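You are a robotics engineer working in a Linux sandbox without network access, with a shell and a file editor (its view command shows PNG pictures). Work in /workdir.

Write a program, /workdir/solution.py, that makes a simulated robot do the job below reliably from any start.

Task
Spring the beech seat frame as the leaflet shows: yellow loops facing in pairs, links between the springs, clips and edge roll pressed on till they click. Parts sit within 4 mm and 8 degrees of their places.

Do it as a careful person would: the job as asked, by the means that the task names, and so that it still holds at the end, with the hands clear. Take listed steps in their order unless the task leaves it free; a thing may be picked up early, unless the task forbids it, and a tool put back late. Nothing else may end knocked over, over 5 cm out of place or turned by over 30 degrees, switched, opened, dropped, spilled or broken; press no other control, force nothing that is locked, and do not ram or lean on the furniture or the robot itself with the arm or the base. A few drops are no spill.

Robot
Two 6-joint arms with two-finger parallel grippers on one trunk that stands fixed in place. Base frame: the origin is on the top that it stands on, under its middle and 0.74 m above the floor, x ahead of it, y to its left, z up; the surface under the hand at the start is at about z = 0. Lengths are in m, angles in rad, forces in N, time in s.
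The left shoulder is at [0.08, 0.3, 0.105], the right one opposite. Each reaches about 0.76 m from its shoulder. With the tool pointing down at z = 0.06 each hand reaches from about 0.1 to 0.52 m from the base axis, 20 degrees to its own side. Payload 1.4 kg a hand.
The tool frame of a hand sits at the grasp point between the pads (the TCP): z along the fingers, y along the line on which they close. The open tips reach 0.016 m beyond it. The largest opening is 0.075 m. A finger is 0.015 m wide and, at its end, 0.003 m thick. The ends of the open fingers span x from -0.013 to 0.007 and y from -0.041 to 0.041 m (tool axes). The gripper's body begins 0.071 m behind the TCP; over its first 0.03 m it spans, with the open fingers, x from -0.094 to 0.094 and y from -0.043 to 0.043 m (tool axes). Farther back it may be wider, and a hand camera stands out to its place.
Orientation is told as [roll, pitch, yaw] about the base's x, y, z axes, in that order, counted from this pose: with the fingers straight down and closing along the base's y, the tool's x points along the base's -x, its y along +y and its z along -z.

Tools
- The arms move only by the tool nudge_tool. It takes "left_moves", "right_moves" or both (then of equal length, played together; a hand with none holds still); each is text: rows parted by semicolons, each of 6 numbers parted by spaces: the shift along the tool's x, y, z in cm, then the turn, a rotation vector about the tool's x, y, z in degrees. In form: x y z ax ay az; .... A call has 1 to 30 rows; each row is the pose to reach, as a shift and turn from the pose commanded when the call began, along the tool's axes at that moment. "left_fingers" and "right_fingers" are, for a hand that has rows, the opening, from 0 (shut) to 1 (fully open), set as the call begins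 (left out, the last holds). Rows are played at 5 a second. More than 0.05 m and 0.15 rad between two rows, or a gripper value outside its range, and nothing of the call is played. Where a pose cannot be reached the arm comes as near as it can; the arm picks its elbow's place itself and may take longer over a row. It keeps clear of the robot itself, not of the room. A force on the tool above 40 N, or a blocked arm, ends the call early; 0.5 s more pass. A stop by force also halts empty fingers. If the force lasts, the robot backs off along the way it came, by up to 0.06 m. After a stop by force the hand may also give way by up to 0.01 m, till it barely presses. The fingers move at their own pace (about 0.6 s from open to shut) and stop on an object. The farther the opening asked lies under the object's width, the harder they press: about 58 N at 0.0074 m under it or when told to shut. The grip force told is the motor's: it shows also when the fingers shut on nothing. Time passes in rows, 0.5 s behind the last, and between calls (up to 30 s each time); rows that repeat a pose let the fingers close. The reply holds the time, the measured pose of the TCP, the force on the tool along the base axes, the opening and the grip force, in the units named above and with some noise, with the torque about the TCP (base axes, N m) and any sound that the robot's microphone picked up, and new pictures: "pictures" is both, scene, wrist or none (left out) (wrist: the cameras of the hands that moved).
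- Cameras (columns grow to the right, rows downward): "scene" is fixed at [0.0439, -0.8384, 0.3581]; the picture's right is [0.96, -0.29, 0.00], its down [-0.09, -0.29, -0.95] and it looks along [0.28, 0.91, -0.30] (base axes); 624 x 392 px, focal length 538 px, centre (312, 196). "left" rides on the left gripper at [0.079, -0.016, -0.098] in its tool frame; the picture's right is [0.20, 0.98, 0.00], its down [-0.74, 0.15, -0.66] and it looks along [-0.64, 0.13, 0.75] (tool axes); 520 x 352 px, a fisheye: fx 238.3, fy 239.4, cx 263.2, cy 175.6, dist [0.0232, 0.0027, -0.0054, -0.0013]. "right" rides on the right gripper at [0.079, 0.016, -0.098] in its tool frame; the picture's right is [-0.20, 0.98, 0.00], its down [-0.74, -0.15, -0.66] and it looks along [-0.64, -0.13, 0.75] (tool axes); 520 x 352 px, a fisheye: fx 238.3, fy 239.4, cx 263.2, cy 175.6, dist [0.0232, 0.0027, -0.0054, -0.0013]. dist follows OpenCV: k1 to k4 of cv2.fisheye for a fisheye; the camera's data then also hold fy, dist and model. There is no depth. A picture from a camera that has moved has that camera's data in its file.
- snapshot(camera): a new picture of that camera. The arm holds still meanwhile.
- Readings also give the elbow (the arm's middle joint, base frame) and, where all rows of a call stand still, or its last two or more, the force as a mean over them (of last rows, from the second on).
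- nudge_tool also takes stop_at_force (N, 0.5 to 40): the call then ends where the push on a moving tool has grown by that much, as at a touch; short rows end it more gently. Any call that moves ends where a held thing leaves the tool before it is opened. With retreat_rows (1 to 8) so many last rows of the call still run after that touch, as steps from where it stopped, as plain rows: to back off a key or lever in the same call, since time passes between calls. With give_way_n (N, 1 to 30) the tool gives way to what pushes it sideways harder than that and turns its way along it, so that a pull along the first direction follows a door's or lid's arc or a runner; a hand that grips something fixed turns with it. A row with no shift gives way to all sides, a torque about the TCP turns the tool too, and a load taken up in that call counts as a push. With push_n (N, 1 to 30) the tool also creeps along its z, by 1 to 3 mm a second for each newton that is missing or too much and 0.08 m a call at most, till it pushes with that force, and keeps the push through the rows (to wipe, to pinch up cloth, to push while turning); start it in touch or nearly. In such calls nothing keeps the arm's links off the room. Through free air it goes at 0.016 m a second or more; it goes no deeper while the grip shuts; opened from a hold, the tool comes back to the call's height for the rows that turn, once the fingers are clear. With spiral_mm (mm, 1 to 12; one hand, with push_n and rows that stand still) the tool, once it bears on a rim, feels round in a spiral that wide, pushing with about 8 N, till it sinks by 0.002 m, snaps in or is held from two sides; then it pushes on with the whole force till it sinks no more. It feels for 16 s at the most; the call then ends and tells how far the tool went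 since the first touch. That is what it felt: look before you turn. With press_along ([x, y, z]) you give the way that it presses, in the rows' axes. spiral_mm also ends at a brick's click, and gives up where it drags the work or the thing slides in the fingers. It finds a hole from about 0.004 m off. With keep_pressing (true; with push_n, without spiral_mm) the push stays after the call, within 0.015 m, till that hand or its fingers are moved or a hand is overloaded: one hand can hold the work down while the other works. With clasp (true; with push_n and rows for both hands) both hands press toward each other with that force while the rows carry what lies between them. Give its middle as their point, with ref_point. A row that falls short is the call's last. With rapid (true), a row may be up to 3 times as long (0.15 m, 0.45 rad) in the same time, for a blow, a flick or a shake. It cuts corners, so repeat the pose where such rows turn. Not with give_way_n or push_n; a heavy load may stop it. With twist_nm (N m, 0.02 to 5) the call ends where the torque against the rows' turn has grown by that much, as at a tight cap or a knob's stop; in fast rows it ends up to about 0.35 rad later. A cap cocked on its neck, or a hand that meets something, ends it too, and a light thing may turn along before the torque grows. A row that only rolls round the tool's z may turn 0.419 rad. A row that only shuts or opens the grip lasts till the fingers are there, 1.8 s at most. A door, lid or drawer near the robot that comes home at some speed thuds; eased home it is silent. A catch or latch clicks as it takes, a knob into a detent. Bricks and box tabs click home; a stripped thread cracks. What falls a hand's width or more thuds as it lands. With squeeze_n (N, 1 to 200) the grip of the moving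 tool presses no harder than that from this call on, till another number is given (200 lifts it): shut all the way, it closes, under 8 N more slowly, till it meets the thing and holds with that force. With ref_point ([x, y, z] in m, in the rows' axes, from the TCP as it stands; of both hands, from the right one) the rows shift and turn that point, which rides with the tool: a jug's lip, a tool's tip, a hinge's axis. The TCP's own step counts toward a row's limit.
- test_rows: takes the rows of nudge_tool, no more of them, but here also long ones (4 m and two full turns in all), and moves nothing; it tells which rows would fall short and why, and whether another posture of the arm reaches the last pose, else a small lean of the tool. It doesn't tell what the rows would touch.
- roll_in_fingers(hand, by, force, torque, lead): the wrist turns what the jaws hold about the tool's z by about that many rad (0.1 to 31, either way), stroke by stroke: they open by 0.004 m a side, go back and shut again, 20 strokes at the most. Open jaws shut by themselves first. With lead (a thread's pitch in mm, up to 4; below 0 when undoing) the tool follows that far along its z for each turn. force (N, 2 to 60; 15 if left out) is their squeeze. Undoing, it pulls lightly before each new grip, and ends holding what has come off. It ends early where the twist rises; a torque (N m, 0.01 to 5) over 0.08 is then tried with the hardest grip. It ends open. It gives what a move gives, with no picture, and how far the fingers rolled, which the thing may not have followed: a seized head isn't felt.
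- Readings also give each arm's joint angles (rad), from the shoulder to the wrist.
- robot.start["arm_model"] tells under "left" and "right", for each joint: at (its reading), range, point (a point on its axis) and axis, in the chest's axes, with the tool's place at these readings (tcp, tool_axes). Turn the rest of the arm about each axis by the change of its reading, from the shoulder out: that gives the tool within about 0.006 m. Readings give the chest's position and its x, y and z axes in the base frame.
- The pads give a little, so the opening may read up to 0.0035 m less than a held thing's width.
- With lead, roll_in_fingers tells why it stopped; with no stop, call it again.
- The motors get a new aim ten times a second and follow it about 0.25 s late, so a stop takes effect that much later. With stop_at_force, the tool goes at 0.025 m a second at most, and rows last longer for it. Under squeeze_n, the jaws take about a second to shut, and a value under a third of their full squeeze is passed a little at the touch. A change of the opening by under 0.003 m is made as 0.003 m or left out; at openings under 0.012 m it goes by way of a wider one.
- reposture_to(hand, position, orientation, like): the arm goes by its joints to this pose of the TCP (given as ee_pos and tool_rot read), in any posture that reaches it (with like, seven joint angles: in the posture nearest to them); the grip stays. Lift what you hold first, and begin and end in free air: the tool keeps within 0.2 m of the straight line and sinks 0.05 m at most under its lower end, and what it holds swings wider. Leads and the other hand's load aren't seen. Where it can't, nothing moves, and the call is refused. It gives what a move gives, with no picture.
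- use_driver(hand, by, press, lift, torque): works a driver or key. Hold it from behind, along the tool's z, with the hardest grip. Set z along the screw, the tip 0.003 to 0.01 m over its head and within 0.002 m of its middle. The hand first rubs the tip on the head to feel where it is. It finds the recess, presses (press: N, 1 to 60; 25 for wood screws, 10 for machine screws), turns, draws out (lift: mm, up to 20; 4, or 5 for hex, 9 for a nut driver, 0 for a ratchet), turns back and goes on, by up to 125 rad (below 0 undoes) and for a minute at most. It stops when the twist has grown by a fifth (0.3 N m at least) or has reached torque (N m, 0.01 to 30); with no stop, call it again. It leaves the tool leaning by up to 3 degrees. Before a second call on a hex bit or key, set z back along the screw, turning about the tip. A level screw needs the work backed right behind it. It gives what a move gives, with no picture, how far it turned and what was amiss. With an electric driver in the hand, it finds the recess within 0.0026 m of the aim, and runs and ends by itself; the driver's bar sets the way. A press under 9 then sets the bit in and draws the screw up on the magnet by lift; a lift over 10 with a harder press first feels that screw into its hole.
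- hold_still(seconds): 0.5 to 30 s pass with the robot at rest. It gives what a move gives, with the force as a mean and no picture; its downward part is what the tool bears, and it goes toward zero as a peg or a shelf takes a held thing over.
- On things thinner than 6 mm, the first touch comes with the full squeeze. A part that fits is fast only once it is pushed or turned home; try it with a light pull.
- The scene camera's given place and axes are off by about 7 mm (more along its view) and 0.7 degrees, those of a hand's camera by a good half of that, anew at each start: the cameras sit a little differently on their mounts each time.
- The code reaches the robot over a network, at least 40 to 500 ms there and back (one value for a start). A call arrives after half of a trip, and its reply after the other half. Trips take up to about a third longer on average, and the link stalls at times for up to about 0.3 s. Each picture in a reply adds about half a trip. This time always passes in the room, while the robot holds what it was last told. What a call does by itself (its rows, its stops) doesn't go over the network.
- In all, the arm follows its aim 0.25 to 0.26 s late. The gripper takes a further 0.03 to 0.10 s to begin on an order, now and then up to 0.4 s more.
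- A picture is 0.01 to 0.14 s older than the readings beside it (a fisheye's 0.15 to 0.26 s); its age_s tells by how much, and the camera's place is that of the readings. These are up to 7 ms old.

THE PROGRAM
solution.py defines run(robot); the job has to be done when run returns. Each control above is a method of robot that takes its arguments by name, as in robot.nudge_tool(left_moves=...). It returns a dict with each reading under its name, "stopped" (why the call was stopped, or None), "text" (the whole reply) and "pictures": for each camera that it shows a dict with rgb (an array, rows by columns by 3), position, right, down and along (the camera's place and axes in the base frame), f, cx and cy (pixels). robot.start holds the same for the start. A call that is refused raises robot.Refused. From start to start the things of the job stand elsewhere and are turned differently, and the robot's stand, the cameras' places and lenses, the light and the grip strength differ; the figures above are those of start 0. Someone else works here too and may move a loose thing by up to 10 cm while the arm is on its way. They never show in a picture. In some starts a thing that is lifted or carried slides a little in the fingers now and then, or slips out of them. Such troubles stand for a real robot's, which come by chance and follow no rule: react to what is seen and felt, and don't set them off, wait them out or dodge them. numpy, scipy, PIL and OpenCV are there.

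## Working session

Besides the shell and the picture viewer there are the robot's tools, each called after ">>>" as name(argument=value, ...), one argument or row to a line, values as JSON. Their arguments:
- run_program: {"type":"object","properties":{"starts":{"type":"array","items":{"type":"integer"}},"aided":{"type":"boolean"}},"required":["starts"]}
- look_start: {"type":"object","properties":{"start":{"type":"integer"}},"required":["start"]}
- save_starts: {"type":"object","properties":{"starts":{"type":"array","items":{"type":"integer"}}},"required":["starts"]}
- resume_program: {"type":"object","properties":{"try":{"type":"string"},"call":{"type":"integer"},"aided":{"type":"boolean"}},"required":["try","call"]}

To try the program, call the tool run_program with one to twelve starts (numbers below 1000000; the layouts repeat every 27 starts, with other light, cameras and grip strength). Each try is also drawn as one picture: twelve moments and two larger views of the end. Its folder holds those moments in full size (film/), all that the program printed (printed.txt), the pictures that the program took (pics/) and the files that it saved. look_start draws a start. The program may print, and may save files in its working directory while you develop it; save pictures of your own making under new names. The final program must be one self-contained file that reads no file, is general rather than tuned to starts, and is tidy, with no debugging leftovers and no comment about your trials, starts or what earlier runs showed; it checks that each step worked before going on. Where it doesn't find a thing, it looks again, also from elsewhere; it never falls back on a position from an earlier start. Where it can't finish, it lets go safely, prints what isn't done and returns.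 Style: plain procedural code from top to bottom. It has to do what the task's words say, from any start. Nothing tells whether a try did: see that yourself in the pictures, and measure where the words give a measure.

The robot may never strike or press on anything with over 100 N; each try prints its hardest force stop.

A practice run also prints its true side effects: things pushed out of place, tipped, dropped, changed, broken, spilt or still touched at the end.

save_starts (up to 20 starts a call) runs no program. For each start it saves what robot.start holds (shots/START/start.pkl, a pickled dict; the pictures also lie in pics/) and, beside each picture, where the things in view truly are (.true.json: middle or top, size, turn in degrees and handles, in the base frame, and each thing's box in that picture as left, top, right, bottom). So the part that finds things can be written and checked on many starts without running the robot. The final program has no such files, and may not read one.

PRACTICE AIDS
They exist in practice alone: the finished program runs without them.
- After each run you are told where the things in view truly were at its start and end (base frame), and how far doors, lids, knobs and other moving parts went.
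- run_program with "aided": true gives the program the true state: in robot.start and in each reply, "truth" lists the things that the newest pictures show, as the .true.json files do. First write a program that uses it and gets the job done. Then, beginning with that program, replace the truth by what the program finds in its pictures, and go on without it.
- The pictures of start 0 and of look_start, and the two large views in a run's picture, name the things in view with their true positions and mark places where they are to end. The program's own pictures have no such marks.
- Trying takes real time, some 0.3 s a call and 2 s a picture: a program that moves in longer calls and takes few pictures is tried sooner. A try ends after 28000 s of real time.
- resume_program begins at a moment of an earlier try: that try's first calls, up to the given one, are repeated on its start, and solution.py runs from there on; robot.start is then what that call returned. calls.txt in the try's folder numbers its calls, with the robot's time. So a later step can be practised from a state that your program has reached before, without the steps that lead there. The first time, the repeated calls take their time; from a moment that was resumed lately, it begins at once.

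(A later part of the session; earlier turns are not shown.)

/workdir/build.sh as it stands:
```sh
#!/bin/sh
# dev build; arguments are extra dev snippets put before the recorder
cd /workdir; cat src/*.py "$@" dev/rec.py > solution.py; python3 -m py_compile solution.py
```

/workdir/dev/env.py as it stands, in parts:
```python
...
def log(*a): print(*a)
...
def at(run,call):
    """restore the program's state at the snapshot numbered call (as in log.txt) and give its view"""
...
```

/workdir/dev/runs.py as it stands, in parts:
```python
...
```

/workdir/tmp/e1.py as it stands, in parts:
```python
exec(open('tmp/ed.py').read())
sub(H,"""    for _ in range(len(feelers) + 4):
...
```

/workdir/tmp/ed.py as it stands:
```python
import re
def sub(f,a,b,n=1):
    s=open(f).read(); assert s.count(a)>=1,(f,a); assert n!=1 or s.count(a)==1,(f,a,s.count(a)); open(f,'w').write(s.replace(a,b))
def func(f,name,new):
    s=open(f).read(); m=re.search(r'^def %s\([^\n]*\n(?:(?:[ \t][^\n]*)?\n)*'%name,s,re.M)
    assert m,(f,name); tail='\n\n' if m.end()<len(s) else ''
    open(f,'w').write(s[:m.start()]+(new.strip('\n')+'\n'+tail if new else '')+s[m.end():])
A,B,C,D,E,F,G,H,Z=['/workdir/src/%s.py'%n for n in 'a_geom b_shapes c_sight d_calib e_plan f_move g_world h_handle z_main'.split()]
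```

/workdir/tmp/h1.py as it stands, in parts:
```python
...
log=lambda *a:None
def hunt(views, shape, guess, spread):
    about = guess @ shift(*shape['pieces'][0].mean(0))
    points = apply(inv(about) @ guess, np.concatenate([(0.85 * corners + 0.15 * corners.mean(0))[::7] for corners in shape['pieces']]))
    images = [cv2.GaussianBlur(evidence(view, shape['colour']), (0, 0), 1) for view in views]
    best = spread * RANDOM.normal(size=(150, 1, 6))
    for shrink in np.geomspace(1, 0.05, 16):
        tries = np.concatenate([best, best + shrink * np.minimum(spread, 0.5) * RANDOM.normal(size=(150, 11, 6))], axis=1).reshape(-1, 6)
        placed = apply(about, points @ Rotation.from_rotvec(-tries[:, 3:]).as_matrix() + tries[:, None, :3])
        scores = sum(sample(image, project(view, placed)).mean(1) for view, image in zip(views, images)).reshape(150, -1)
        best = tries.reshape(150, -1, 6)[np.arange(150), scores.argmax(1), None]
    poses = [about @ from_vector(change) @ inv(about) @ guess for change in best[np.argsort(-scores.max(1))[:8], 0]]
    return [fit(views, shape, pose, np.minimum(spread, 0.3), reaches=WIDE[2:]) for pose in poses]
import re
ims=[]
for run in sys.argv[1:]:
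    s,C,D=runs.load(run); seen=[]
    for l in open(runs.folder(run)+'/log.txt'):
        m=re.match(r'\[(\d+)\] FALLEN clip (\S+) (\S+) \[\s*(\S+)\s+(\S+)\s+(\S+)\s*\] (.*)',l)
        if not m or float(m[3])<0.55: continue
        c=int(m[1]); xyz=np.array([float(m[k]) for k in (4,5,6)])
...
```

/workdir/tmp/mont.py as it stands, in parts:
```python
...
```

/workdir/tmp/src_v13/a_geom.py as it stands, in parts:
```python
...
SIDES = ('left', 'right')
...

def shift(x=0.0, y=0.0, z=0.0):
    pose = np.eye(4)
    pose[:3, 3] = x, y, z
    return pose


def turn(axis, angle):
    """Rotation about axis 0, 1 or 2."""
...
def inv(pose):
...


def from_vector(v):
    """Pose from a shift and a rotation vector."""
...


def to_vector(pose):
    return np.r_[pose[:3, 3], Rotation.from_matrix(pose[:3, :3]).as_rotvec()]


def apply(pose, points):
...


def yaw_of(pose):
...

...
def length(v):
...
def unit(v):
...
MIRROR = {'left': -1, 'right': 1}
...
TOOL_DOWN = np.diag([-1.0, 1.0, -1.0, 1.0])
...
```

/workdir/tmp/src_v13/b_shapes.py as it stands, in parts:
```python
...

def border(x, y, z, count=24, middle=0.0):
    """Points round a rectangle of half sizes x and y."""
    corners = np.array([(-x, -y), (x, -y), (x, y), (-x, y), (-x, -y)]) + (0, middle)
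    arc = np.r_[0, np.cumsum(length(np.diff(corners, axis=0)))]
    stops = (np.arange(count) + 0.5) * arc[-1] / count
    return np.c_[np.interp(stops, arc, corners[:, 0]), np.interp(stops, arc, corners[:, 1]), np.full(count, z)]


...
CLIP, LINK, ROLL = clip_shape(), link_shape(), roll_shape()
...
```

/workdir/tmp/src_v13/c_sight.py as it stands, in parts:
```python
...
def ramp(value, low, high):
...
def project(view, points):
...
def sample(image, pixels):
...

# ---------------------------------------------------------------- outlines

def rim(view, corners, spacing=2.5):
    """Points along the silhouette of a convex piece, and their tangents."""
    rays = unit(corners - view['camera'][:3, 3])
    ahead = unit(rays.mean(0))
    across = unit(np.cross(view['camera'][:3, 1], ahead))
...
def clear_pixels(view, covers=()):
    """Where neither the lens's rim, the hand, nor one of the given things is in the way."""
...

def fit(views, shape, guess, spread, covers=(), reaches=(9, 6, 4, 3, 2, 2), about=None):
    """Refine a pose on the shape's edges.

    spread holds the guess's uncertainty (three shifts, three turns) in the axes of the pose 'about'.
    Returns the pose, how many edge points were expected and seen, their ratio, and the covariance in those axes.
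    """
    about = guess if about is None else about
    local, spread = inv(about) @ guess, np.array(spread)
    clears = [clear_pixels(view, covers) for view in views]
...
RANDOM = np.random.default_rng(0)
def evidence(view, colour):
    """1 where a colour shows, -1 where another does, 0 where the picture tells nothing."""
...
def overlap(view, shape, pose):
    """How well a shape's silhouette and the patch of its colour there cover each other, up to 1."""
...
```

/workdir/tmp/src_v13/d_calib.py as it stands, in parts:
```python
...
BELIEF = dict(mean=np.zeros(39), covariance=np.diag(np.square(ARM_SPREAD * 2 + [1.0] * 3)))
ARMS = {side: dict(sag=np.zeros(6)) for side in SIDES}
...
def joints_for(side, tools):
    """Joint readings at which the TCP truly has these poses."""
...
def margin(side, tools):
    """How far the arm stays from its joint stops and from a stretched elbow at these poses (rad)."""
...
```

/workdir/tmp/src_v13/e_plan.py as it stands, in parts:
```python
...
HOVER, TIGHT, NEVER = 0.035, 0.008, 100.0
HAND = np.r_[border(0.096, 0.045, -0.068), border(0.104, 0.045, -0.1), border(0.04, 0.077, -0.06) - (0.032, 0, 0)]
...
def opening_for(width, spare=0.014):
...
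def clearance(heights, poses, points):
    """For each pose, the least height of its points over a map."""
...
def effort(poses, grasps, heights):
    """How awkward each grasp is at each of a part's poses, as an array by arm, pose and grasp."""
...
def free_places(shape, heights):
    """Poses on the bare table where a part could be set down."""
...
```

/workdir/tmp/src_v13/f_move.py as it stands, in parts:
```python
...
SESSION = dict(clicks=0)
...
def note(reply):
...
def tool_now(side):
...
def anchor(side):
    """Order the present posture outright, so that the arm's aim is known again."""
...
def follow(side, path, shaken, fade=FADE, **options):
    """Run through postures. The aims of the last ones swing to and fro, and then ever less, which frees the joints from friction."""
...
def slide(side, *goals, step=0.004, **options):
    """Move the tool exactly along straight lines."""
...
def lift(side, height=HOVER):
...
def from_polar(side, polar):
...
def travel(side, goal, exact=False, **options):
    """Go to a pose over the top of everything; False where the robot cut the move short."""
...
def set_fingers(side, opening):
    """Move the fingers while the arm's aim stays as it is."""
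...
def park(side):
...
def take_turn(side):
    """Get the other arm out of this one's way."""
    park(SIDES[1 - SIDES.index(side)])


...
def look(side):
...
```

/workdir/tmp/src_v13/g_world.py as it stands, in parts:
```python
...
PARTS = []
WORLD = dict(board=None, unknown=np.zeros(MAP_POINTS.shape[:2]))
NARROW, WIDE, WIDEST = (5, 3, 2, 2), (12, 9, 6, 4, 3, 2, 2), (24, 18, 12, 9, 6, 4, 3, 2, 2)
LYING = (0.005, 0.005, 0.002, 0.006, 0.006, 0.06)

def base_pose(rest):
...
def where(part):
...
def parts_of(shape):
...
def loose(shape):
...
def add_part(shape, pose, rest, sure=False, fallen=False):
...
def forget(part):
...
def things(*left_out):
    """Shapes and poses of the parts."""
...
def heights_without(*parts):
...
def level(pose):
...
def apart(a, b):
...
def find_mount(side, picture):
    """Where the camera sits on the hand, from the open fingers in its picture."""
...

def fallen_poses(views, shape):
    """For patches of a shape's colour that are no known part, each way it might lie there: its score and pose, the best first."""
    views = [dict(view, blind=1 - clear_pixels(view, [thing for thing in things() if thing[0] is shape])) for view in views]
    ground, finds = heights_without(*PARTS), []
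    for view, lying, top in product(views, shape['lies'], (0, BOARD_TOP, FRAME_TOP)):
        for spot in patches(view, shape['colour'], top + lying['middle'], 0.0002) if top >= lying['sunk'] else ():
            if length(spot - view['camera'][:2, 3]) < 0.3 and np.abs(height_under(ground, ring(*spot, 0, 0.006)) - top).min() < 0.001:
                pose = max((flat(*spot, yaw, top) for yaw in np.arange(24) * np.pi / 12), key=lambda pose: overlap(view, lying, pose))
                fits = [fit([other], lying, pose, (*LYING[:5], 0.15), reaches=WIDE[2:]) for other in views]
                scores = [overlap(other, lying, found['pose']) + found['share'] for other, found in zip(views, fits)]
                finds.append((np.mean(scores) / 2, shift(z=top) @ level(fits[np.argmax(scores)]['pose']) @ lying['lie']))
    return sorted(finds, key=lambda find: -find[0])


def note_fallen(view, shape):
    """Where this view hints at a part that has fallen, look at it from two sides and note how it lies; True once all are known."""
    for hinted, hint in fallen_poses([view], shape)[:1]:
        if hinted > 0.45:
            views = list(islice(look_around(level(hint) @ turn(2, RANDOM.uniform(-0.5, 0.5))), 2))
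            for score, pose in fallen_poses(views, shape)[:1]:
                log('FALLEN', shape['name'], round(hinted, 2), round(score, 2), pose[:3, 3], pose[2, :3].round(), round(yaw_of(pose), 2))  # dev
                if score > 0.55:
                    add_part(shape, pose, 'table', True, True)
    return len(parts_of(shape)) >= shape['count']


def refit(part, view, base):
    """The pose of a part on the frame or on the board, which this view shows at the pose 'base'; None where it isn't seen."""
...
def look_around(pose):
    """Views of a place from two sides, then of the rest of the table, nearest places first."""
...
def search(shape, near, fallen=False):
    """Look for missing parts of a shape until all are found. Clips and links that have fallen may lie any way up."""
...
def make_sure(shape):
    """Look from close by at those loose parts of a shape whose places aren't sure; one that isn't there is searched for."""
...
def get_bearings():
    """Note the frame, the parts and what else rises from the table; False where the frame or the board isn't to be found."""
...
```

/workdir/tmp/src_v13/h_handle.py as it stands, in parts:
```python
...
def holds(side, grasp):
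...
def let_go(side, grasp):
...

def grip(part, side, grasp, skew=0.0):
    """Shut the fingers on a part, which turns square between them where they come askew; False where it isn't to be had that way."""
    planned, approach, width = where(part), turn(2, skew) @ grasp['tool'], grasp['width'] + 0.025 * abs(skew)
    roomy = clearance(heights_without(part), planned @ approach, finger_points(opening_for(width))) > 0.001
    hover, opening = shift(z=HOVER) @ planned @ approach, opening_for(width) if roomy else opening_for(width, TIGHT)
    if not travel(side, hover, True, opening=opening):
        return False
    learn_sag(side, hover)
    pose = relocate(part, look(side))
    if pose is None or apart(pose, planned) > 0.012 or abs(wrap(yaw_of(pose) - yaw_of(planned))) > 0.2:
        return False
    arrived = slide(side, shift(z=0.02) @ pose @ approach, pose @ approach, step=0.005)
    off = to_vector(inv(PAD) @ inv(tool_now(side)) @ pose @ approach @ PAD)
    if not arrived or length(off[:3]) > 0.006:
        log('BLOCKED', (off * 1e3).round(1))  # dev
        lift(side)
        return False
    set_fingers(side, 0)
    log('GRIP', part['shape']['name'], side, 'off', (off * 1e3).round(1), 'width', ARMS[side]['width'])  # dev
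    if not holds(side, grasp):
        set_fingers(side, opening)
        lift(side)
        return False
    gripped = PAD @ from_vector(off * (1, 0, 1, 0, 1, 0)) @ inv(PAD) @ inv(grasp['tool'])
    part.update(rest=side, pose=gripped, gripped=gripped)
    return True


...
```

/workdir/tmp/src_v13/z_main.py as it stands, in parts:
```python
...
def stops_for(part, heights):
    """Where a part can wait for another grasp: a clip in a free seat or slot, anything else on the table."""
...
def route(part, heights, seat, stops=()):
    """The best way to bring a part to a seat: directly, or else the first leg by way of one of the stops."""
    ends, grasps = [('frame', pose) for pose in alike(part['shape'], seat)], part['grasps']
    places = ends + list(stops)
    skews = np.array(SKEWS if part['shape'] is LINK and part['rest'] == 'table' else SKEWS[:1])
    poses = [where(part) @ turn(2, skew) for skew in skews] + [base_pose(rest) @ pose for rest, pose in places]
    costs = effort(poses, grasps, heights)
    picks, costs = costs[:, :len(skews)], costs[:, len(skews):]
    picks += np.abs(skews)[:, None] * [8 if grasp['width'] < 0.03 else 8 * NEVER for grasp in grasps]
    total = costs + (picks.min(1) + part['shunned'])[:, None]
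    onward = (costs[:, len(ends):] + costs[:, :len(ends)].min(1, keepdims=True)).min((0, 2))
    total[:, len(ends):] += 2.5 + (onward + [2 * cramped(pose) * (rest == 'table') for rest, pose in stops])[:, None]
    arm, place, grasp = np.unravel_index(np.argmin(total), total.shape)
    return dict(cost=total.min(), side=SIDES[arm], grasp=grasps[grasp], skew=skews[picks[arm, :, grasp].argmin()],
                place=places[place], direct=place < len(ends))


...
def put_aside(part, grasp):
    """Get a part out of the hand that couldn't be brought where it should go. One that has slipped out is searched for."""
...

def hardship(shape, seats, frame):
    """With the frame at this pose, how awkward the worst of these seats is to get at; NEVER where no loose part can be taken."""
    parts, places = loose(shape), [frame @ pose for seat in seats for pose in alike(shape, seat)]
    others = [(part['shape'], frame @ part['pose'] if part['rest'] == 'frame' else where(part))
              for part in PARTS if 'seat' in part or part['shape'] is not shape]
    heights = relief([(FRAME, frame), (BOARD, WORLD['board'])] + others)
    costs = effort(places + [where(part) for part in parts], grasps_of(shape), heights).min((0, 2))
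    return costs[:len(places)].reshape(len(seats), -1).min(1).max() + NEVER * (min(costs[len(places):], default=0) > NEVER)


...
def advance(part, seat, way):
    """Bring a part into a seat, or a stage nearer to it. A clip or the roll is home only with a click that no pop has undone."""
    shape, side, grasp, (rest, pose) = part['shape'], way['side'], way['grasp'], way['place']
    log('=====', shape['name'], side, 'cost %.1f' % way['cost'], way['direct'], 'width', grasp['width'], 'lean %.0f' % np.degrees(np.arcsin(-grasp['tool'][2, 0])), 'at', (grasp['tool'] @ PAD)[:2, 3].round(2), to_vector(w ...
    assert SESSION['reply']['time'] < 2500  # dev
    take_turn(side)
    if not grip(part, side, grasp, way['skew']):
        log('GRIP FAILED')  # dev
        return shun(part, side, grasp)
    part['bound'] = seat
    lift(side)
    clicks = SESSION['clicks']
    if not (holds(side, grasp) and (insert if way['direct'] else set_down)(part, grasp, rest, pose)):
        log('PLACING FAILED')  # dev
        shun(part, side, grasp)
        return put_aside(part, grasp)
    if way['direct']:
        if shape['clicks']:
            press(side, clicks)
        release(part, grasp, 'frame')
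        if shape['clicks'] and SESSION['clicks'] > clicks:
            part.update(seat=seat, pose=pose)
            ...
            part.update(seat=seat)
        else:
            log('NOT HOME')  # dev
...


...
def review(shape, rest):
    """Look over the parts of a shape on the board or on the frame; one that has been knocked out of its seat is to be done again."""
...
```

View /workdir/tmp/m.png

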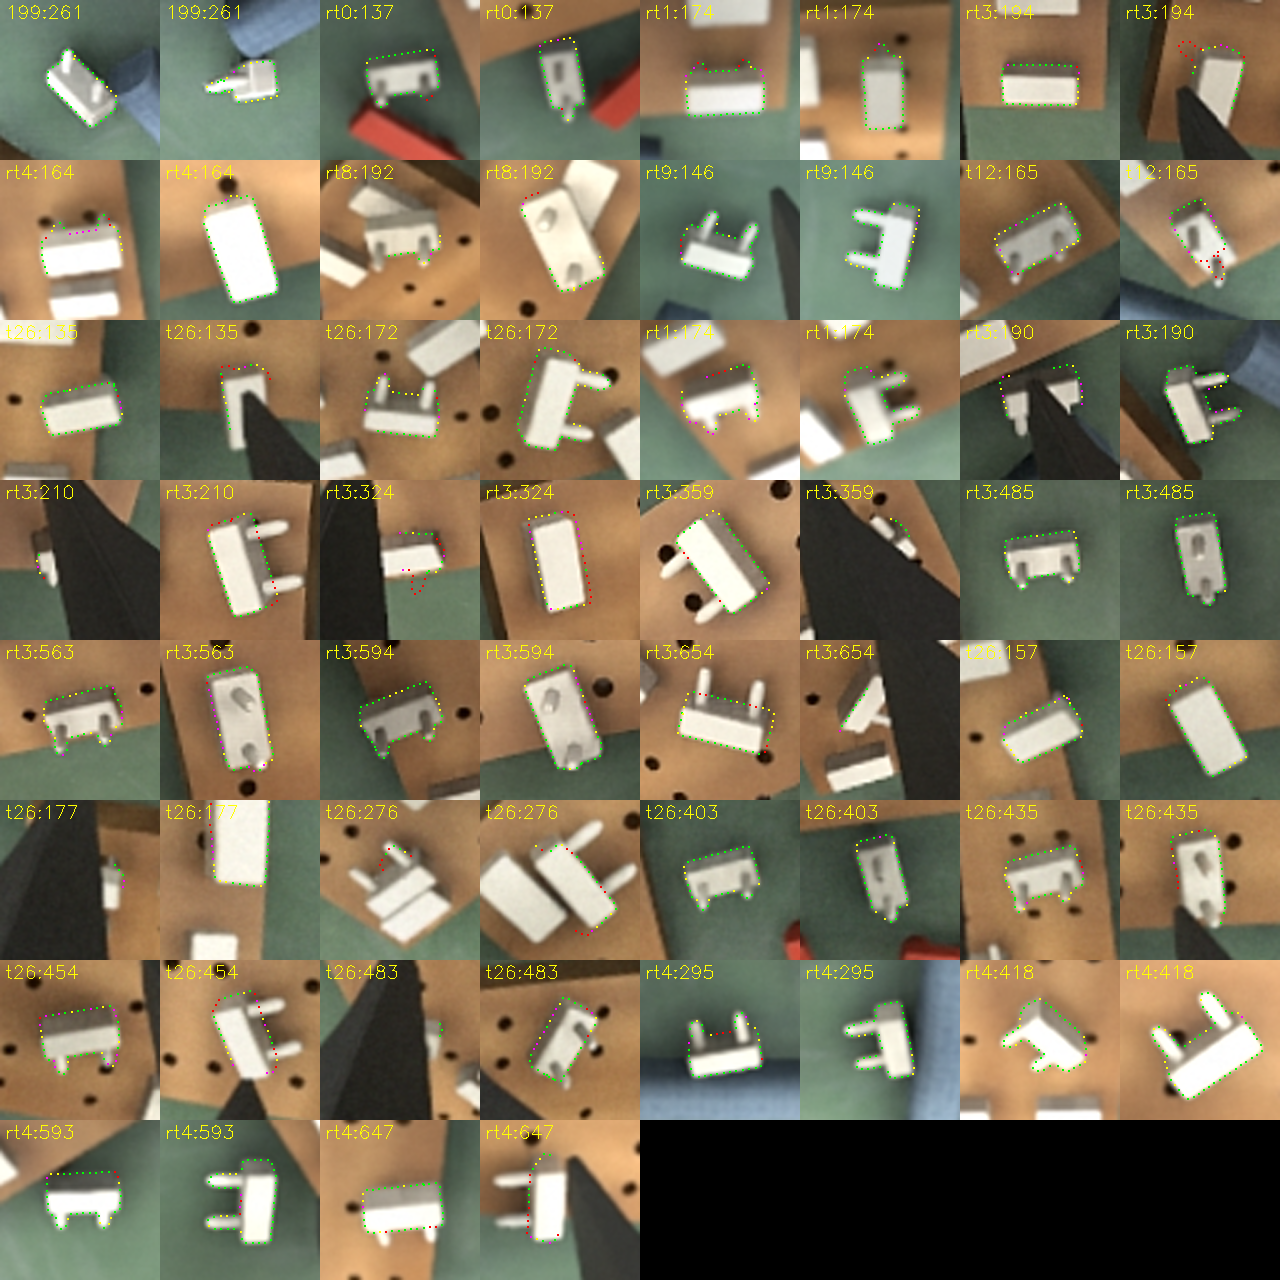

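```bash
cd /workdir && cat > tmp/e14.py <<'EOF'
exec(open('tmp/ed.py').read())
sub(B,'''def border(x, y, z, count=24''','''def middle_of(shape):
    return shift(*shape['pieces'][0].mean(0))


def border(x, y, z, count=24''')
open(C,'a').write('''

def hunt(views, shape, guess, spread):
    """Fit a clip or link whose pose is only roughly known: many poses are first shaken till they lie within its colour."""
    about, spread = guess @ middle_of(shape), np.repeat(spread, 3)
    points = np.concatenate([(0.85 * corners + 0.15 * corners.mean(0))[::7] for corners in shape['pieces']]) - middle_of(shape)[:3, 3]
    images = [cv2.GaussianBlur(evidence(view, shape['colour']), (0, 0), 1) for view in views]
    best = spread * RANDOM.normal(size=(150, 1, 6))
    for shrink in np.geomspace(1, 0.05, 16):
        tries = np.concatenate([best, best + shrink * np.minimum(spread, 0.5) * RANDOM.normal(size=(150, 11, 6))], 1).reshape(-1, 6)
        placed = apply(about, points @ Rotation.from_rotvec(-tries[:, 3:]).as_matrix() + tries[:, None, :3])
        scores = np.mean([sample(image, project(view, placed)).mean(1) for view, image in zip(views, images)], 0)
        scores = (scores - 0.02 * length(tries / spread) ** 2).reshape(150, -1)
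        best = tries.reshape(150, -1, 6)[np.arange(150), scores.argmax(1), None]
    poses = [about @ from_vector(change) @ inv(middle_of(shape)) for change in best[np.argsort(-scores.max(1))[:8], 0]]
    fits = [fit(views, shape, pose, np.minimum(spread, 0.3) / 2, reaches=WIDE[2:]) for pose in poses]
    scores = [(found['share'] + np.mean([overlap(view, shape, found['pose']) for view in views])) / 2 for found in fits]
    return max(scores), fits[np.argmax(scores)]['pose']
''')
sub(G,'''NARROW, WIDE, WIDEST = (5, 3, 2, 2), (12, 9, 6, 4, 3, 2, 2), (24, 18, 12, 9, 6, 4, 3, 2, 2)
''','')
sub(C,'''# ---------------------------------------------------------------- outlines

''','''# ---------------------------------------------------------------- outlines

NARROW, WIDE, WIDEST = (5, 3, 2, 2), (12, 9, 6, 4, 3, 2, 2), (24, 18, 12, 9, 6, 4, 3, 2, 2)


''')
sub(C,"covers=(), reaches=(9, 6, 4, 3, 2, 2), about=None","covers=(), reaches=WIDE[1:], about=None")
sub(G,'''    views = [dict(view, blind=1 - clear_pixels(view, [thing for thing in things() if thing[0] is shape])) for view in views]
    ground''','''    ground''')
sub(G,'''def fallen_poses(views, shape):''','''def without_known(view, shape):
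    return dict(view, blind=1 - clear_pixels(view, [thing for thing in things() if thing[0] is shape]))


def fallen_poses(views, shape):''')
func(G,'note_fallen','''
def note_fallen(view, shape):
    """Where this view hints at a part that has fallen, look at it from two sides and note how it lies; True once all are known."""
    for hinted, hint in fallen_poses([without_known(view, shape)], shape)[:1]:
        if hinted > 0.45:
            views = [without_known(view, shape) for view in islice(look_around(level(hint) @ turn(2, RANDOM.uniform(-0.5, 0.5))), 2)]
            for score, pose in fallen_poses(views, shape)[:1]:
                leaning = hunt(views, shape, pose, (0.008, 2))
                log('FALLEN', shape['name'], round(hinted, 2), round(score, 2), pose[:3, 3], pose[2, :3].round(), round(yaw_of(pose), 2), round(leaning[0], 2), leaning[1][:3, 3], leaning[1][2, :3].round(2))  # dev
                if max(score, leaning[0] - 0.1) > 0.55:
                    add_part(shape, pose if score > leaning[0] - 0.1 else leaning[1], 'table', True, True)
    return len(parts_of(shape)) >= shape['count']
''')
sub(H,'''def grip(part, side, grasp, skew=0.0):''','''def grip(part, side, grasp, skew=shift()):''')
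sub(H,'''    planned, approach, width = where(part), turn(2, skew) @ grasp['tool'], grasp['width'] + 0.025 * abs(skew)
''','''    planned, approach, width = where(part), skew @ grasp['tool'], grasp['width'] + 0.025 * length(to_vector(skew)[3:])
''')
sub(Z,"skew=skews[picks[arm, :, grasp].argmin()],\n                place=places[place], direct=place < len(ends))",
      "place=places[place], direct=place < len(ends),\n                skew=turn(2, skews[picks[arm, :, grasp].argmin()]))")
sub(Z,"'SKEW' * bool(way['skew'])","'SKEW' * bool(way['skew'][0, 1])")
sub(A,'''def shift(x=0.0''','''def opposite(side):
    return SIDES[1 - SIDES.index(side)]


def shift(x=0.0''')
sub(F,"park(SIDES[1 - SIDES.index(side)])","park(opposite(side))")
sub(Z,'''def hardship(shape, seats, frame):''','''def end_grasps(shape):
    """Ways to hold a clip or link by its ends that leave its top free for the other hand."""
    place, width, _ = shape['grips'][1]
    place = shift(z=-0.002) @ middle_of(shape) @ place
    return [dict(tool=place @ turn(1, lean) @ turn(2, half) @ TOOL_DOWN @ shift(-0.0014, 0, -0.013), width=width, penalty=0)
            for half in (0, np.pi) for lean in np.radians(np.arange(105, 256, 5))]


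def top_grasps(shape):
    """Ways to take a clip or link from between the other hand's fingers."""
    top, width = shift(z=shape['pieces'][0][:, 2].max() + 0.003), shape['grips'][0][1]
    return [dict(tool=top @ turn(2, half) @ turn(1, lean) @ TOOL_DOWN @ shift(0.0035, 0, -0.0053), width=width, penalty=9 * lean ** 2)
            for half in (0, np.pi) for lean in np.radians(np.arange(-20, 21, 10))]


def meeting(part, grasp):
    """A pose in the air at which the other hand can well take the held part with this grasp, and how good it is."""
    giver, heights = part['rest'], np.maximum(heights_without(part), WORLD['unknown'])
    poses = np.tile(np.eye(4), (20000, 1, 1))
    poses[:, :3, :3] = Rotation.from_quat(RANDOM.normal(size=(len(poses), 4))).as_matrix()
    poses[:, :3, 3] = RANDOM.uniform((0.28, -0.05, 0.22), (0.42, 0.05, 0.34), (len(poses), 3))
    merits = [ramp((poses @ grasp['tool'] @ ARMS[opposite(giver)]['mount'])[:, 2, 2], -0.2, -0.9)]
    for side, tools in ((giver, poses @ inv(part['pose'])), (opposite(giver), poses @ grasp['tool'])):
        spare = np.minimum(margin(side, tools), margin(side, tools @ shift(z=-0.1)))
        merits += [spare / 0.5, 2 * MIRROR[side] * tools[:, 1, 2], clearance(heights, tools, HAND) / 0.1]
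    merits = np.min(merits, axis=0)
    return merits.max(), poses[merits.argmax()]


def turn_to(side, goal, **options):
    """Go to a pose by the joints, high up in free air."""
    return follow(side, list(np.linspace(ARMS[side]['q'], joints_for(side, goal), 9)[1:]), 0, **options)


def hand_over(part, given, taken):
    """Let the other hand take the held part. Both hands start and end raised on their own sides."""
    giver, taker, (merit, pose) = part['rest'], opposite(part['rest']), meeting(part, taken)
    log('MEETING', round(merit, 2), to_vector(pose).round(2), (pose @ taken['tool'])[:3, 2].round(2), (pose @ inv(part['pose']))[:3, 2].round(2))  # dev
    raised = {side: from_polar(side, (0, 0.28, 0.22, 0, -0.35, 0)) for side in SIDES}
    travel(giver, raised[giver])
    travel(taker, raised[taker], opening=opening_for(taken['width']))
    if turn_to(giver, pose @ inv(part['pose'])) and holds(giver, given) and turn_to(taker, pose @ taken['tool'] @ shift(z=-0.1)):
        for gap, spread in ((0.05, (0.01, 0.1)), (0.02, (0.003, 0.1)), (0, (0.002, 0.05))):
            before = pose  # dev
            score, pose = hunt([look(taker)], part['shape'], pose, spread)
            log('SEEN', round(score, 2), (to_vector(inv(before) @ pose) * 1e3).round(1))  # dev
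            if score < 0.4 or not slide(taker, pose @ taken['tool'] @ shift(z=-gap), step=0.005):
                break
        else:
            log('OFF', (to_vector(inv(tool_now(taker)) @ pose @ taken['tool']) * 1e3).round(1))  # dev
            set_fingers(taker, 0)
            log('TAKEN', ARMS[taker]['width'], ARMS[giver]['width'])  # dev
            if holds(taker, taken):
                part.update(rest=taker, pose=inv(taken['tool']))
    side, grasp = (giver, given) if part['rest'] == taker else (taker, taken)
    set_fingers(side, opening_for(grasp['width']))
    slide(side, tool_now(side) @ shift(z=-0.1), step=0.01, fade=(0,))
    for side in (side, opposite(side)):
        turn_to(side, raised[side], fade=(0,))
        ARMS[side]['adrift'] = True
    return part['rest'] == taker


def set_upright(part):
    """Take a clip or link that has tumbled by its ends, pass it to the other hand, and set it down the right way up."""
    shape, pose, heights = part['shape'], where(part), heights_without(part)
    skew = middle_of(shape) @ from_vector((0, 0, 0, *unit(np.cross(pose[2, :3], (1, 0, 0))) * np.arcsin(pose[2, 0]))) @ inv(middle_of(shape))
    ends, tops = end_grasps(shape), top_grasps(shape)
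    onward = effort([base_pose(rest) @ stop for rest, stop in stops_for(part, heights)], tops, heights).min(1)[::-1]
    costs = effort([pose @ skew], ends, heights)[:, 0] + onward.min(1, keepdims=True)
    costs += [6 * (1 + (pose @ skew @ grasp['tool'])[2, 2]) + RANDOM.uniform(0, 0.3) for grasp in ends]
    arm, k = np.unravel_index(np.argmin(costs), costs.shape)
    side, given, taken = SIDES[arm], ends[k], tops[onward[arm].argmin()]
    log('UPRIGHT', shape['name'], side, 'cost %.1f' % costs.min(), onward.min(1).round(1), 105 + 5 * (k % 31), k // 31, (pose @ skew)[2, :3].round(2))  # dev
    if costs.min() < NEVER:
        take_turn(side)
        if grip(part, side, given, skew):
            lift(side)
            lifted = tool_now(side)
            if holds(side, given) and hand_over(part, given, taken):
                take_turn(opposite(side))
                view = look(opposite(side))
                score, found = hunt([view], shape, where(part), (0.002, 0.07))
                log('IN HAND', round(score, 2), (to_vector(inv(where(part)) @ found) * 1e3).round(1))  # dev
                part['pose'] = part['gripped'] = inv(view['tool']) @ found
                return put_aside(part, taken)
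            take_turn(side)
            travel(side, lifted)
            put_aside(part, given)


def hardship(shape, seats, frame):''')
EOF
python3 tmp/e14.py && cat > dev/tumble.py <<'EOF'

def run(robot):
    SESSION['robot'] = robot
    note(robot.start)
    for side in SIDES:
        find_mount(side, robot.start['pictures'][side])
        anchor(side)
    get_bearings()
    rng = np.random.default_rng(int(abs(BELIEF['mean'][-3]) * 1e7))
    review(CLIP, 'board')
    for shape in TUMBLE:
        if shape is LINK: make_sure(LINK)
        cands = [p for p in parts_of(shape) if not p['fallen'] and p['rest'] != 'frame']
        part = cands[rng.integers(len(cands))]; heights = heights_without(part)
        G = [g for g in part['grasps'] if g['width'] > 0.03]
        c = effort([where(part)], G, heights)[:, 0]
        a, k = np.unravel_index(c.argmin(), c.shape); side, g = SIDES[a], G[k]
        take_turn(side)
        if c.min() > NEVER or not grip(part, side, g): log('TUMBLE no grip'); continue
        lift(side)
        P = free_places(LINK, heights); P = P[P[:, 0, 3] > 0.22]
        low = 0.02 if shape is CLIP else 0.012
        P = [x @ shift(z=low) @ turn(0, s * t) for x in P for s in (-1, 1) for t in (rng.uniform(0.6, 1.3),)]
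        c = effort(P, [g], heights)[a, :, 0] + rng.uniform(0, 3, len(P)) + [8 * apart(x, where(part)) + 3 * x[2, 2] for x in P]
        x = P[c.argmin()]
        log('TUMBLE', shape['name'], side, round(c.min(), 1), x[:3, 3], x[2, :3])
        travel(side, shift(z=0.03) @ x @ inv(part['pose'])); slide(side, x @ inv(part['pose']))
        forget(part); let_go(side, g)
        search(shape, x, True)
        for _ in range(3):
            for p in [p for p in loose(shape) if p['pose'][2, 2] < 0.6]:
                set_upright(p)
            make_sure(shape)
        log('RESULT', [(p['rest'], where(p)[:3, 3].round(3).tolist(), round(where(p)[2, 2], 1)) for p in parts_of(shape) if p['fallen']])
    for side in SIDES:
        park(side)
TUMBLE = (CLIP, CLIP)
EOF
./build.sh dev/tumble.py && cat > tmp/h2.py <<'EOF'
exec(open('/workdir/dev/env.py').read())
v=at('050_start199',261); setup
for shape in (CLIP,LINK):
  for side in SIDES:
    out=[]
    for k,g in list(enumerate(end_grasps(shape)))[::5]:
        part=dict(shape=shape,rest=side,pose=inv(g['tool'])); PARTS.append(part)
        t=time.time(); out.append([meeting(part,tg)[0] for tg in top_grasps(shape)[2::5]]); PARTS.pop()
    print(side,np.array(out).T,time.time()-t)
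  break
for q in range(3):
    pose=CLIP['lies'][1]['lie']@turn(1,0.3*q)@turn(2,0.2*q); shape=CLIP
    skew = middle_of(shape) @ from_vector((0, 0, 0, *unit(np.cross(pose[2, :3], (1, 0, 0))) * np.arcsin(pose[2, 0]))) @ inv(middle_of(shape))
    print(pose[2,:3],(pose@skew)[2,:3])
for s in SIDES: T=from_polar(s, (0, 0.28, 0.22, 0, -0.35, 0)); print(joints_for(s,T),margin(s,T))
EOF
python3 tmp/h2.py
```

```text
left [[ 0.22  0.03  0.    0.    0.   -0.11  0.11  0.28  0.27  0.28  0.    0.    0.16]
 [-0.06  0.    0.    0.02  0.18  0.28  0.38  0.    0.    0.    0.    0.    0.11]] 0.45767951011657715
right [[-0.14  0.    0.    0.05  0.23  0.43  0.23 -0.    0.    0.    0.    0.08  0.15]
 [ 0.2   0.    0.    0.    0.    0.   -0.13  0.33  0.19  0.03  0.    0.   -0.01]] 0.41666388511657715
[0. 1. 0.] [0. 1. 0.]
[0.2  0.98 0.  ] [0. 1. 0.]
[0.39 0.92 0.  ] [0. 1. 0.]
[ 0.02 -0.05  1.49  1.36  1.57 -0.07] 0.17114273210500364
[ 0.01 -0.07  1.51  1.38  1.59 -0.  ] 0.15377337046377826
```

```bash
cd /workdir && cat > tmp/h2.py <<'EOF'
exec(open('/workdir/dev/env.py').read())
v=at('050_start199',261)
src=open('src/z_main.py').read(); i=src.index('def meeting'); j=src.index('def turn_to')
exec(src[i:j].replace("    merits = np.min(merits, axis=0)\n    return merits.max(), poses[merits.argmax()]","    m=np.array(merits); k=m.min(0).argmax(); return m[:,k], poses[k], (m>0.5).mean(1)"))
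shape=CLIP
for side in SIDES[:1]:
    for k,g in list(enumerate(end_grasps(shape)))[::10]:
        part=dict(shape=shape,rest=side,pose=inv(g['tool'])); PARTS.append(part)
        for tg in top_grasps(shape)[2::5]:
            m,X,sh=meeting(part,tg); print(k,m,sh,X[:3,3],joints_for(side,X@g['tool']),joints_for(opposite(side),X@tg['tool']))
        PARTS.pop()
EOF
python3 tmp/h2.py
```

```text
0 [0.22 0.22 1.8  1.29 0.82 1.26 2.15] [0.22 0.05 0.37 0.99 0.05 0.38 0.99] [0.29 0.02 0.23] [ 0.42 -0.2   2.15  0.46  0.61  1.91] [ 0.77 -0.13  1.73  0.78  1.38  0.85]
0 [ 0.55 -0.06  1.63  2.07 -0.02  1.03  2.1 ] [0.23 0.05 0.37 0.99 0.05 0.38 0.99] [ 0.31 -0.03  0.28] [0.54 0.14 1.44 1.01 0.73 1.34] [ 1.15 -0.51  2.26  0.29  2.09 -2.07]
10 [0.   0.12 1.99 1.9  1.21 1.82 1.94] [0.23 0.05 0.37 1.   0.05 0.37 0.99] [0.35 0.   0.31] [ 0.38  0.05  1.94 -0.2   0.35  1.79] [ 0.5  -0.3   2.01  0.05  0.93  0.37]
10 [0.   0.2  1.74 1.46 0.15 1.94 1.29] [0.22 0.05 0.38 1.   0.05 0.37 0.99] [0.33 0.01 0.24] [0.41 0.05 1.82 0.76 0.58 1.73] [ 0.63 -0.18  2.74 -1.09  0.88 -1.8 ]
20 [ 0.   -0.04  1.83  1.98 -0.01  1.91  1.84] [0.22 0.05 0.37 1.   0.05 0.37 0.99] [ 0.35 -0.01  0.3 ] [ 0.55  0.03  1.42  0.87  0.6  -1.28] [ 0.56 -0.39  2.52 -0.56  0.87 -2.06]
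20 [0.26 0.34 1.97 1.37 0.49 1.94 1.93] [0.23 0.05 0.37 1.   0.05 0.37 0.99] [0.35 0.   0.27] [ 0.44 -0.05  1.83  0.22  0.43 -0.36] [0.36 0.08 1.79 0.4  0.44 1.06]
30 [0.63 0.13 1.69 1.63 0.09 1.03 1.9 ] [0.23 0.05 0.37 0.99 0.05 0.37 0.99] [ 0.32 -0.02  0.24] [ 0.65  0.    1.59  0.88  0.71 -1.51] [ 1.07 -0.42  2.21  0.4   1.93 -2.01]
30 [0.24 0.24 1.55 1.64 1.23 1.58 1.86] [0.22 0.05 0.37 0.99 0.05 0.37 0.99] [0.31 0.02 0.22] [ 0.66 -0.09  1.64  0.93  0.92 -1.04] [ 0.61 -0.15  1.9   0.54  1.06  0.89]
40 [0.18 0.38 1.81 1.36 0.11 1.98 1.38] [0.23 0.05 0.37 1.   0.05 0.38 0.99] [0.3  0.03 0.22] [ 0.49 -0.13  1.83  0.67  0.63 -0.5 ] [ 0.46  0.12  2.23 -0.54  0.35  1.61]
40 [0.   0.59 1.7  2.   0.18 1.98 1.63] [0.22 0.05 0.37 1.   0.05 0.37 0.99] [ 0.3  -0.03  0.28] [ 0.77 -0.04  1.49  0.82  0.94 -0.91] [ 0.47 -0.5   2.69 -0.71  0.61 -1.81]
50 [0.   0.14 1.9  1.78 0.03 1.95 1.88] [0.22 0.05 0.37 1.   0.05 0.38 0.99] [ 0.36 -0.01  0.3 ] [0.4  0.14 1.67 0.57 0.41 1.89] [ 0.49 -0.34  2.43 -0.47  0.73 -2.01]
50 [0.   0.36 1.99 1.25 0.58 1.88 0.9 ] [0.23 0.05 0.38 1.   0.05 0.38 0.99] [ 0.35 -0.04  0.23] [ 0.48  0.21  2.06 -0.54  0.47  1.44] [ 0.34 -0.3   2.54 -0.69  0.71  0.14]
60 [0.65 0.11 1.75 1.71 0.11 0.83 2.03] [0.23 0.05 0.38 0.99 0.05 0.37 0.99] [ 0.29 -0.04  0.26] [0.56 0.15 1.61 0.8  0.55 1.31] [ 1.26 -0.51  2.28  0.41  2.28 -2.  ]
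60 [0.06 0.35 1.82 2.06 0.49 1.13 2.78] [0.22 0.05 0.38 0.99 0.05 0.38 0.99] [ 0.32 -0.05  0.3 ] [0.54 0.1  1.61 0.68 0.55 1.79] [ 0.63 -0.27  1.6   0.94  1.45  0.83]
```

```bash
cd /workdir && cat > tmp/e14b.py <<'EOF'
exec(open('tmp/ed.py').read())
sub(Z,"(20000, 1, 1)","(50000, 1, 1)")
sub(Z,"(0.28, -0.05, 0.22), (0.42, 0.05, 0.34)","(0.2, -0.08, 0.2), (0.4, 0.08, 0.36)")
sub(Z,"ramp((poses @ grasp['tool'] @ ARMS[opposite(giver)]['mount'])[:, 2, 2], -0.2, -0.9)","-(poses @ grasp['tool'] @ ARMS[opposite(giver)]['mount'])[:, 2, 2] / 0.7")
sub(Z,"shift(z=-0.1)","shift(z=-0.07)",3)
sub(Z,"spare / 0.5","spare / 0.3")
sub(Z,"((0.05, (0.01, 0.1)), (0.02, (0.003, 0.1)), (0, (0.002, 0.05)))","((0.025, (0.01, 0.1)), (0, (0.003, 0.07)))")
EOF
python3 tmp/e14b.py; cat > tmp/h2.py <<'EOF'
exec(open('/workdir/dev/env.py').read())
v=at('050_start199',261)
for shape in (CLIP,):
  for side in SIDES:
    out=[]
    for k,g in list(enumerate(end_grasps(shape)))[::5]:
        part=dict(shape=shape,rest=side,pose=inv(g['tool'])); PARTS.append(part)
        t=time.time(); out.append([meeting(part,tg)[0] for tg in [top_grasps(shape)[i] for i in (0,2,4,5,7,9)]]); PARTS.pop()
    print(side);print(np.array(out).T,time.time()-t)
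EOF
python3 tmp/h2.py
```

```text
left
[[ 0.46  0.28  0.13  0.3   0.51  0.55  0.79  1.02  0.98  0.96  1.07  0.55  0.92]
 [ 0.66  0.35  0.13  0.25  0.27  0.52  0.81  0.79  0.81  0.69  0.65  0.23  0.79]
 [ 0.74  0.49  0.18  0.38  0.59  0.75  0.89  0.7   0.52  0.48  0.15  0.45  0.62]
 [ 0.77  0.42  0.94  1.    1.03  0.98  0.68  0.63  0.42  0.46  0.31  0.18  0.44]
 [ 0.85  0.4   0.32  0.57  0.68  0.9   0.87  0.71  0.67  0.14  0.16  0.37  0.62]
 [ 0.83  0.41  0.13 -0.01  0.54  0.69  0.83  0.84  0.53  0.24  0.22  0.39  0.84]] 3.2265162467956543
right
[[0.65 0.44 0.9  1.08 1.07 1.07 0.94 0.44 0.25 0.49 0.15 0.14 0.32]
 [0.72 0.31 0.18 0.61 0.76 0.9  0.94 0.51 0.38 0.22 0.16 0.47 0.64]
 [0.6  0.5  0.07 0.22 0.53 0.75 0.8  0.77 0.71 0.36 0.13 0.42 0.67]
 [0.38 0.23 0.25 0.59 0.39 0.5  0.76 1.1  0.98 1.04 0.88 0.57 0.58]
 [0.51 0.41 0.19 0.31 0.3  0.64 0.52 0.86 0.8  0.73 0.56 0.24 0.88]
 [0.69 0.53 0.21 0.15 0.48 0.74 0.74 0.7  0.62 0.22 0.1  0.29 0.66]] 2.9149928092956543
```

```bash
cd /workdir && cat > tmp/e14c.py <<'EOF'
exec(open('tmp/ed.py').read())
sub(A,'''def to_vector(pose):''','''def from_vectors(vectors):
    poses = np.tile(np.eye(4), (len(vectors), 1, 1))
    poses[:, :3, 3], poses[:, :3, :3] = vectors[:, :3], Rotation.from_rotvec(vectors[:, 3:]).as_matrix()
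    return poses


def to_vector(pose):''')
func(Z,'meeting','''
def meeting(part, grasp):
    """How well, from 0 to 1, the other hand can take the held part with this grasp and see it from above, and at which pose."""
    giver, taker, heights = part['rest'], opposite(part['rest']), np.maximum(heights_without(part), WORLD['unknown'])
    best = shift(0.28, 0, 0.28)[None]
    for shrink in (1, 0.15, 0.06):
        poses = best @ from_vectors(RANDOM.normal(size=(9000, 6)) * np.repeat([0.04, 2 * shrink], 3) * shrink ** 0.3).reshape(-1, len(best), 4, 4)
        poses = poses.reshape(-1, 4, 4)
        merits = [np.ones(len(poses)), -(poses @ grasp['tool'] @ ARMS[taker]['mount'])[:, 2, 2] / 0.7]
        for side, tools in ((giver, poses @ inv(part['pose'])), (taker, poses @ grasp['tool'])):
            spare = np.minimum(margin(side, tools), margin(side, tools @ shift(z=-0.07)))
            merits += [spare / 0.3, 2 * MIRROR[side] * tools[:, 1, 2], clearance(heights, tools, HAND) / 0.1]
        merits = np.min(merits, axis=0)
        best = poses[np.argsort(-merits)[:30]]
    return merits.max(), best[0]
''')
EOF
python3 tmp/e14c.py; python3 tmp/h2.py
```

```text
left
[[0.7  0.5  0.58 0.83 0.67 0.84 1.   1.   1.   1.   1.   0.96 1.  ]
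 [0.84 0.67 0.35 0.49 0.84 0.96 1.   1.   0.96 0.91 0.89 0.74 0.97]
 [0.94 0.75 0.4  0.55 0.8  0.98 1.   0.94 0.79 0.46 0.21 0.66 0.9 ]
 [1.   0.95 1.   1.   1.   1.   1.   1.   0.68 0.71 0.67 0.5  0.54]
 [1.   0.84 0.73 1.   1.   1.   1.   0.94 0.77 0.5  0.3  0.59 0.82]
 [0.93 0.73 0.28 0.46 0.72 0.95 0.99 1.   0.83 0.6  0.31 0.72 0.93]] 1.5276618003845215
right
[[0.93 0.91 1.   1.   1.   1.   1.   0.97 0.77 0.87 0.77 0.43 0.64]
 [0.99 0.8  0.83 1.   1.   1.   1.   0.9  0.75 0.6  0.26 0.56 0.81]
 [0.91 0.74 0.32 0.65 0.74 0.91 1.   0.94 0.8  0.56 0.28 0.74 0.92]
 [0.68 0.51 0.56 0.84 0.76 0.91 1.   1.   1.   1.   1.   0.97 0.99]
 [0.8  0.68 0.38 0.61 0.77 0.86 1.   1.   1.   1.   0.84 0.75 0.96]
 [0.94 0.77 0.36 0.51 0.78 0.94 0.99 0.97 0.83 0.61 0.22 0.67 0.9 ]] 1.652435541152954
```

```bash
cd /workdir && cat > tmp/e14d.py <<'EOF'
exec(open('tmp/ed.py').read())
sub(Z,'''def hand_over(part, given, taken):''','''def hand_over(part, given, taken, pose):''')
sub(Z,'''    giver, taker, (merit, pose) = part['rest'], opposite(part['rest']), meeting(part, taken)
    log('MEETING', round(merit, 2), to_vector''','''    giver, taker = part['rest'], opposite(part['rest'])
    log('MEETING', to_vector''')
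sub(Z,'''    side, given, taken = SIDES[arm], ends[k], tops[onward[arm].argmin()]
''','''    side, given = SIDES[arm], ends[k]
''')
sub(Z,'''            lifted = tool_now(side)
            if holds(side, given) and hand_over(part, given, taken):
''','''            lifted, meetings = tool_now(side), [meeting(part, grasp) for grasp in tops]
            best = np.argmin(onward[arm] - [10 * merit for merit, _ in meetings])
            taken = tops[best]
            log('MERIT', best, onward[arm].round(1), np.round([merit for merit, _ in meetings], 2))  # dev
            if holds(side, given) and hand_over(part, given, taken, meetings[best][1]):
''')
EOF
python3 tmp/e14d.py; ./build.sh dev/tumble.py
```

```text
(no output)
```

>>> run_program(
  starts=[0,3],
)

```text
start 0: the program ran to its end; ended at 291 s after 112 calls; force stops 0; side effects: none; picture: runs/051_start0/film.png
truly, at the start (base frame, m): beech seat frame middle [0.32, 0.131, 0.022], turned 102.0 degrees; zigzag spring middle [0.255, 0.474, 0.01], turned -8.0 degrees; zigzag spring middle [0.339, 0.472, 0.01], turned 0.0 degrees; zigzag spring middle [0.431, 0.491, 0.01], turned -179.0 degrees; zigzag spring middle [0.503, 0.458, 0.01], turned -2.0 degrees; spring link middle [0.356, -0.218, 0.01], turned -91.0 degrees; spring link middle [0.413, -0.17, 0.01], turned -102.0 degrees; spring link middle [0.471, -0.177, 0.01], turned -76.0 degrees; spring link middle [0.548, -0.21, 0.01], turned 174.0 degrees; spring clip middle [0.242, -0.203, 0.019], turned -91.0 degrees; spring clip middle [0.241, -0.249, 0.019], turned -91.0 degrees; spring clip middle [0.24, -0.295, 0.019], turned -91.0 degrees; spring clip middle [0.24, -0.341, 0.019], turned -91.0 degrees; spring clip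 middle [0.298, -0.204, 0.019], turned -91.0 degrees; spring clip middle [0.297, -0.25, 0.019], turned -91.0 degrees; spring clip middle [0.296, -0.296, 0.019], turned -91.0 degrees
truly, at the end (base frame, m): beech seat frame middle [0.32, 0.131, 0.022], turned 102.0 degrees; zigzag spring middle [0.255, 0.474, 0.01], turned -8.0 degrees; zigzag spring middle [0.339, 0.472, 0.01], turned 0.0 degrees; zigzag spring middle [0.431, 0.491, 0.01], turned -179.0 degrees; zigzag spring middle [0.503, 0.458, 0.01], turned -2.0 degrees; spring link middle [0.356, -0.218, 0.01], turned -91.0 degrees; spring link middle [0.413, -0.17, 0.01], turned -102.0 degrees; spring link middle [0.471, -0.177, 0.01], turned -76.0 degrees; spring link middle [0.548, -0.21, 0.01], turned 174.0 degrees; spring clip middle [0.506, -0.368, 0.008], turned 142.0 degrees; spring clip middle [0.241, -0.249, 0.019], turned -91.0 degrees; spring clip middle [0.24, -0.295, 0.019], turned -91.0 degrees; spring clip middle [0.24, -0.341, 0.019], turned -91.0 degrees; spring clip middle [0.221, 0.015, 0.033], turned -81.0 degrees; spring clip middle [0.297, -0.25, 0.019], turned -91.0 degrees; spring clip middle [0.296, -0.296, 0.019], turned -91.0 degrees

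start 3: the program ran to its end; ended at 471 s after 179 calls; force stops 0; side effects: none; picture: runs/051_start3/film.png
truly, at the start (base frame, m): beech seat frame middle [0.345, 0.027, 0.022], turned -91.0 degrees; zigzag spring middle [0.153, 0.339, 0.01], turned 0.0 degrees; zigzag spring middle [0.299, 0.374, 0.01], turned 12.0 degrees; zigzag spring middle [0.397, 0.348, 0.01], turned -5.0 degrees; zigzag spring middle [0.498, 0.416, 0.01], turned 8.0 degrees; spring link middle [0.367, -0.301, 0.01], turned 156.0 degrees; spring link middle [0.555, -0.373, 0.01], turned -88.0 degrees; spring link middle [0.596, -0.237, 0.01], turned -85.0 degrees; spring link middle [0.493, -0.283, 0.01], turned -68.0 degrees; spring clip middle [0.208, -0.269, 0.019], turned -111.0 degrees; spring clip middle [0.192, -0.312, 0.019], turned -111.0 degrees; spring clip middle [0.176, -0.355, 0.019], turned -111.0 degrees; spring clip middle [0.159, -0.398, 0.019], turned -111.0 degrees; spring clip middle [0.261, -0.289, 0.019], turned -111.0 degrees; spring clip middle [0.244, -0.332, 0.019], turned -111.0 degrees; spring clip middle [0.228, -0.375, 0.019], turned -111.0 degrees
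truly, at the end (base frame, m): beech seat frame middle [0.345, 0.027, 0.022], turned -91.0 degrees; zigzag spring middle [0.299, 0.374, 0.01], turned 12.0 degrees; zigzag spring middle [0.397, 0.348, 0.01], turned -5.0 degrees; zigzag spring middle [0.498, 0.416, 0.01], turned 8.0 degrees; spring link middle [0.367, -0.301, 0.01], turned 156.0 degrees; spring link middle [0.555, -0.373, 0.01], turned -88.0 degrees; spring link middle [0.596, -0.237, 0.01], turned -85.0 degrees; spring link middle [0.493, -0.283, 0.01], turned -68.0 degrees; spring clip middle [0.245, 0.121, 0.033], turned -91.0 degrees; spring clip middle [0.192, -0.312, 0.019], turned -111.0 degrees; spring clip middle [0.175, -0.355, 0.019], turned -111.0 degrees; spring clip middle [0.159, -0.398, 0.019], turned -111.0 degrees; spring clip middle [0.26, -0.289, 0.019], turned -111.0 degrees; spring clip middle [0.244, -0.332, 0.019], turned -111.0 degrees; spring clip middle [0.466, 0.119, 0.033], turned 88.0 degrees; spring clip middle [0.212, -0.418, 0.019], turned -111.0 degrees
```

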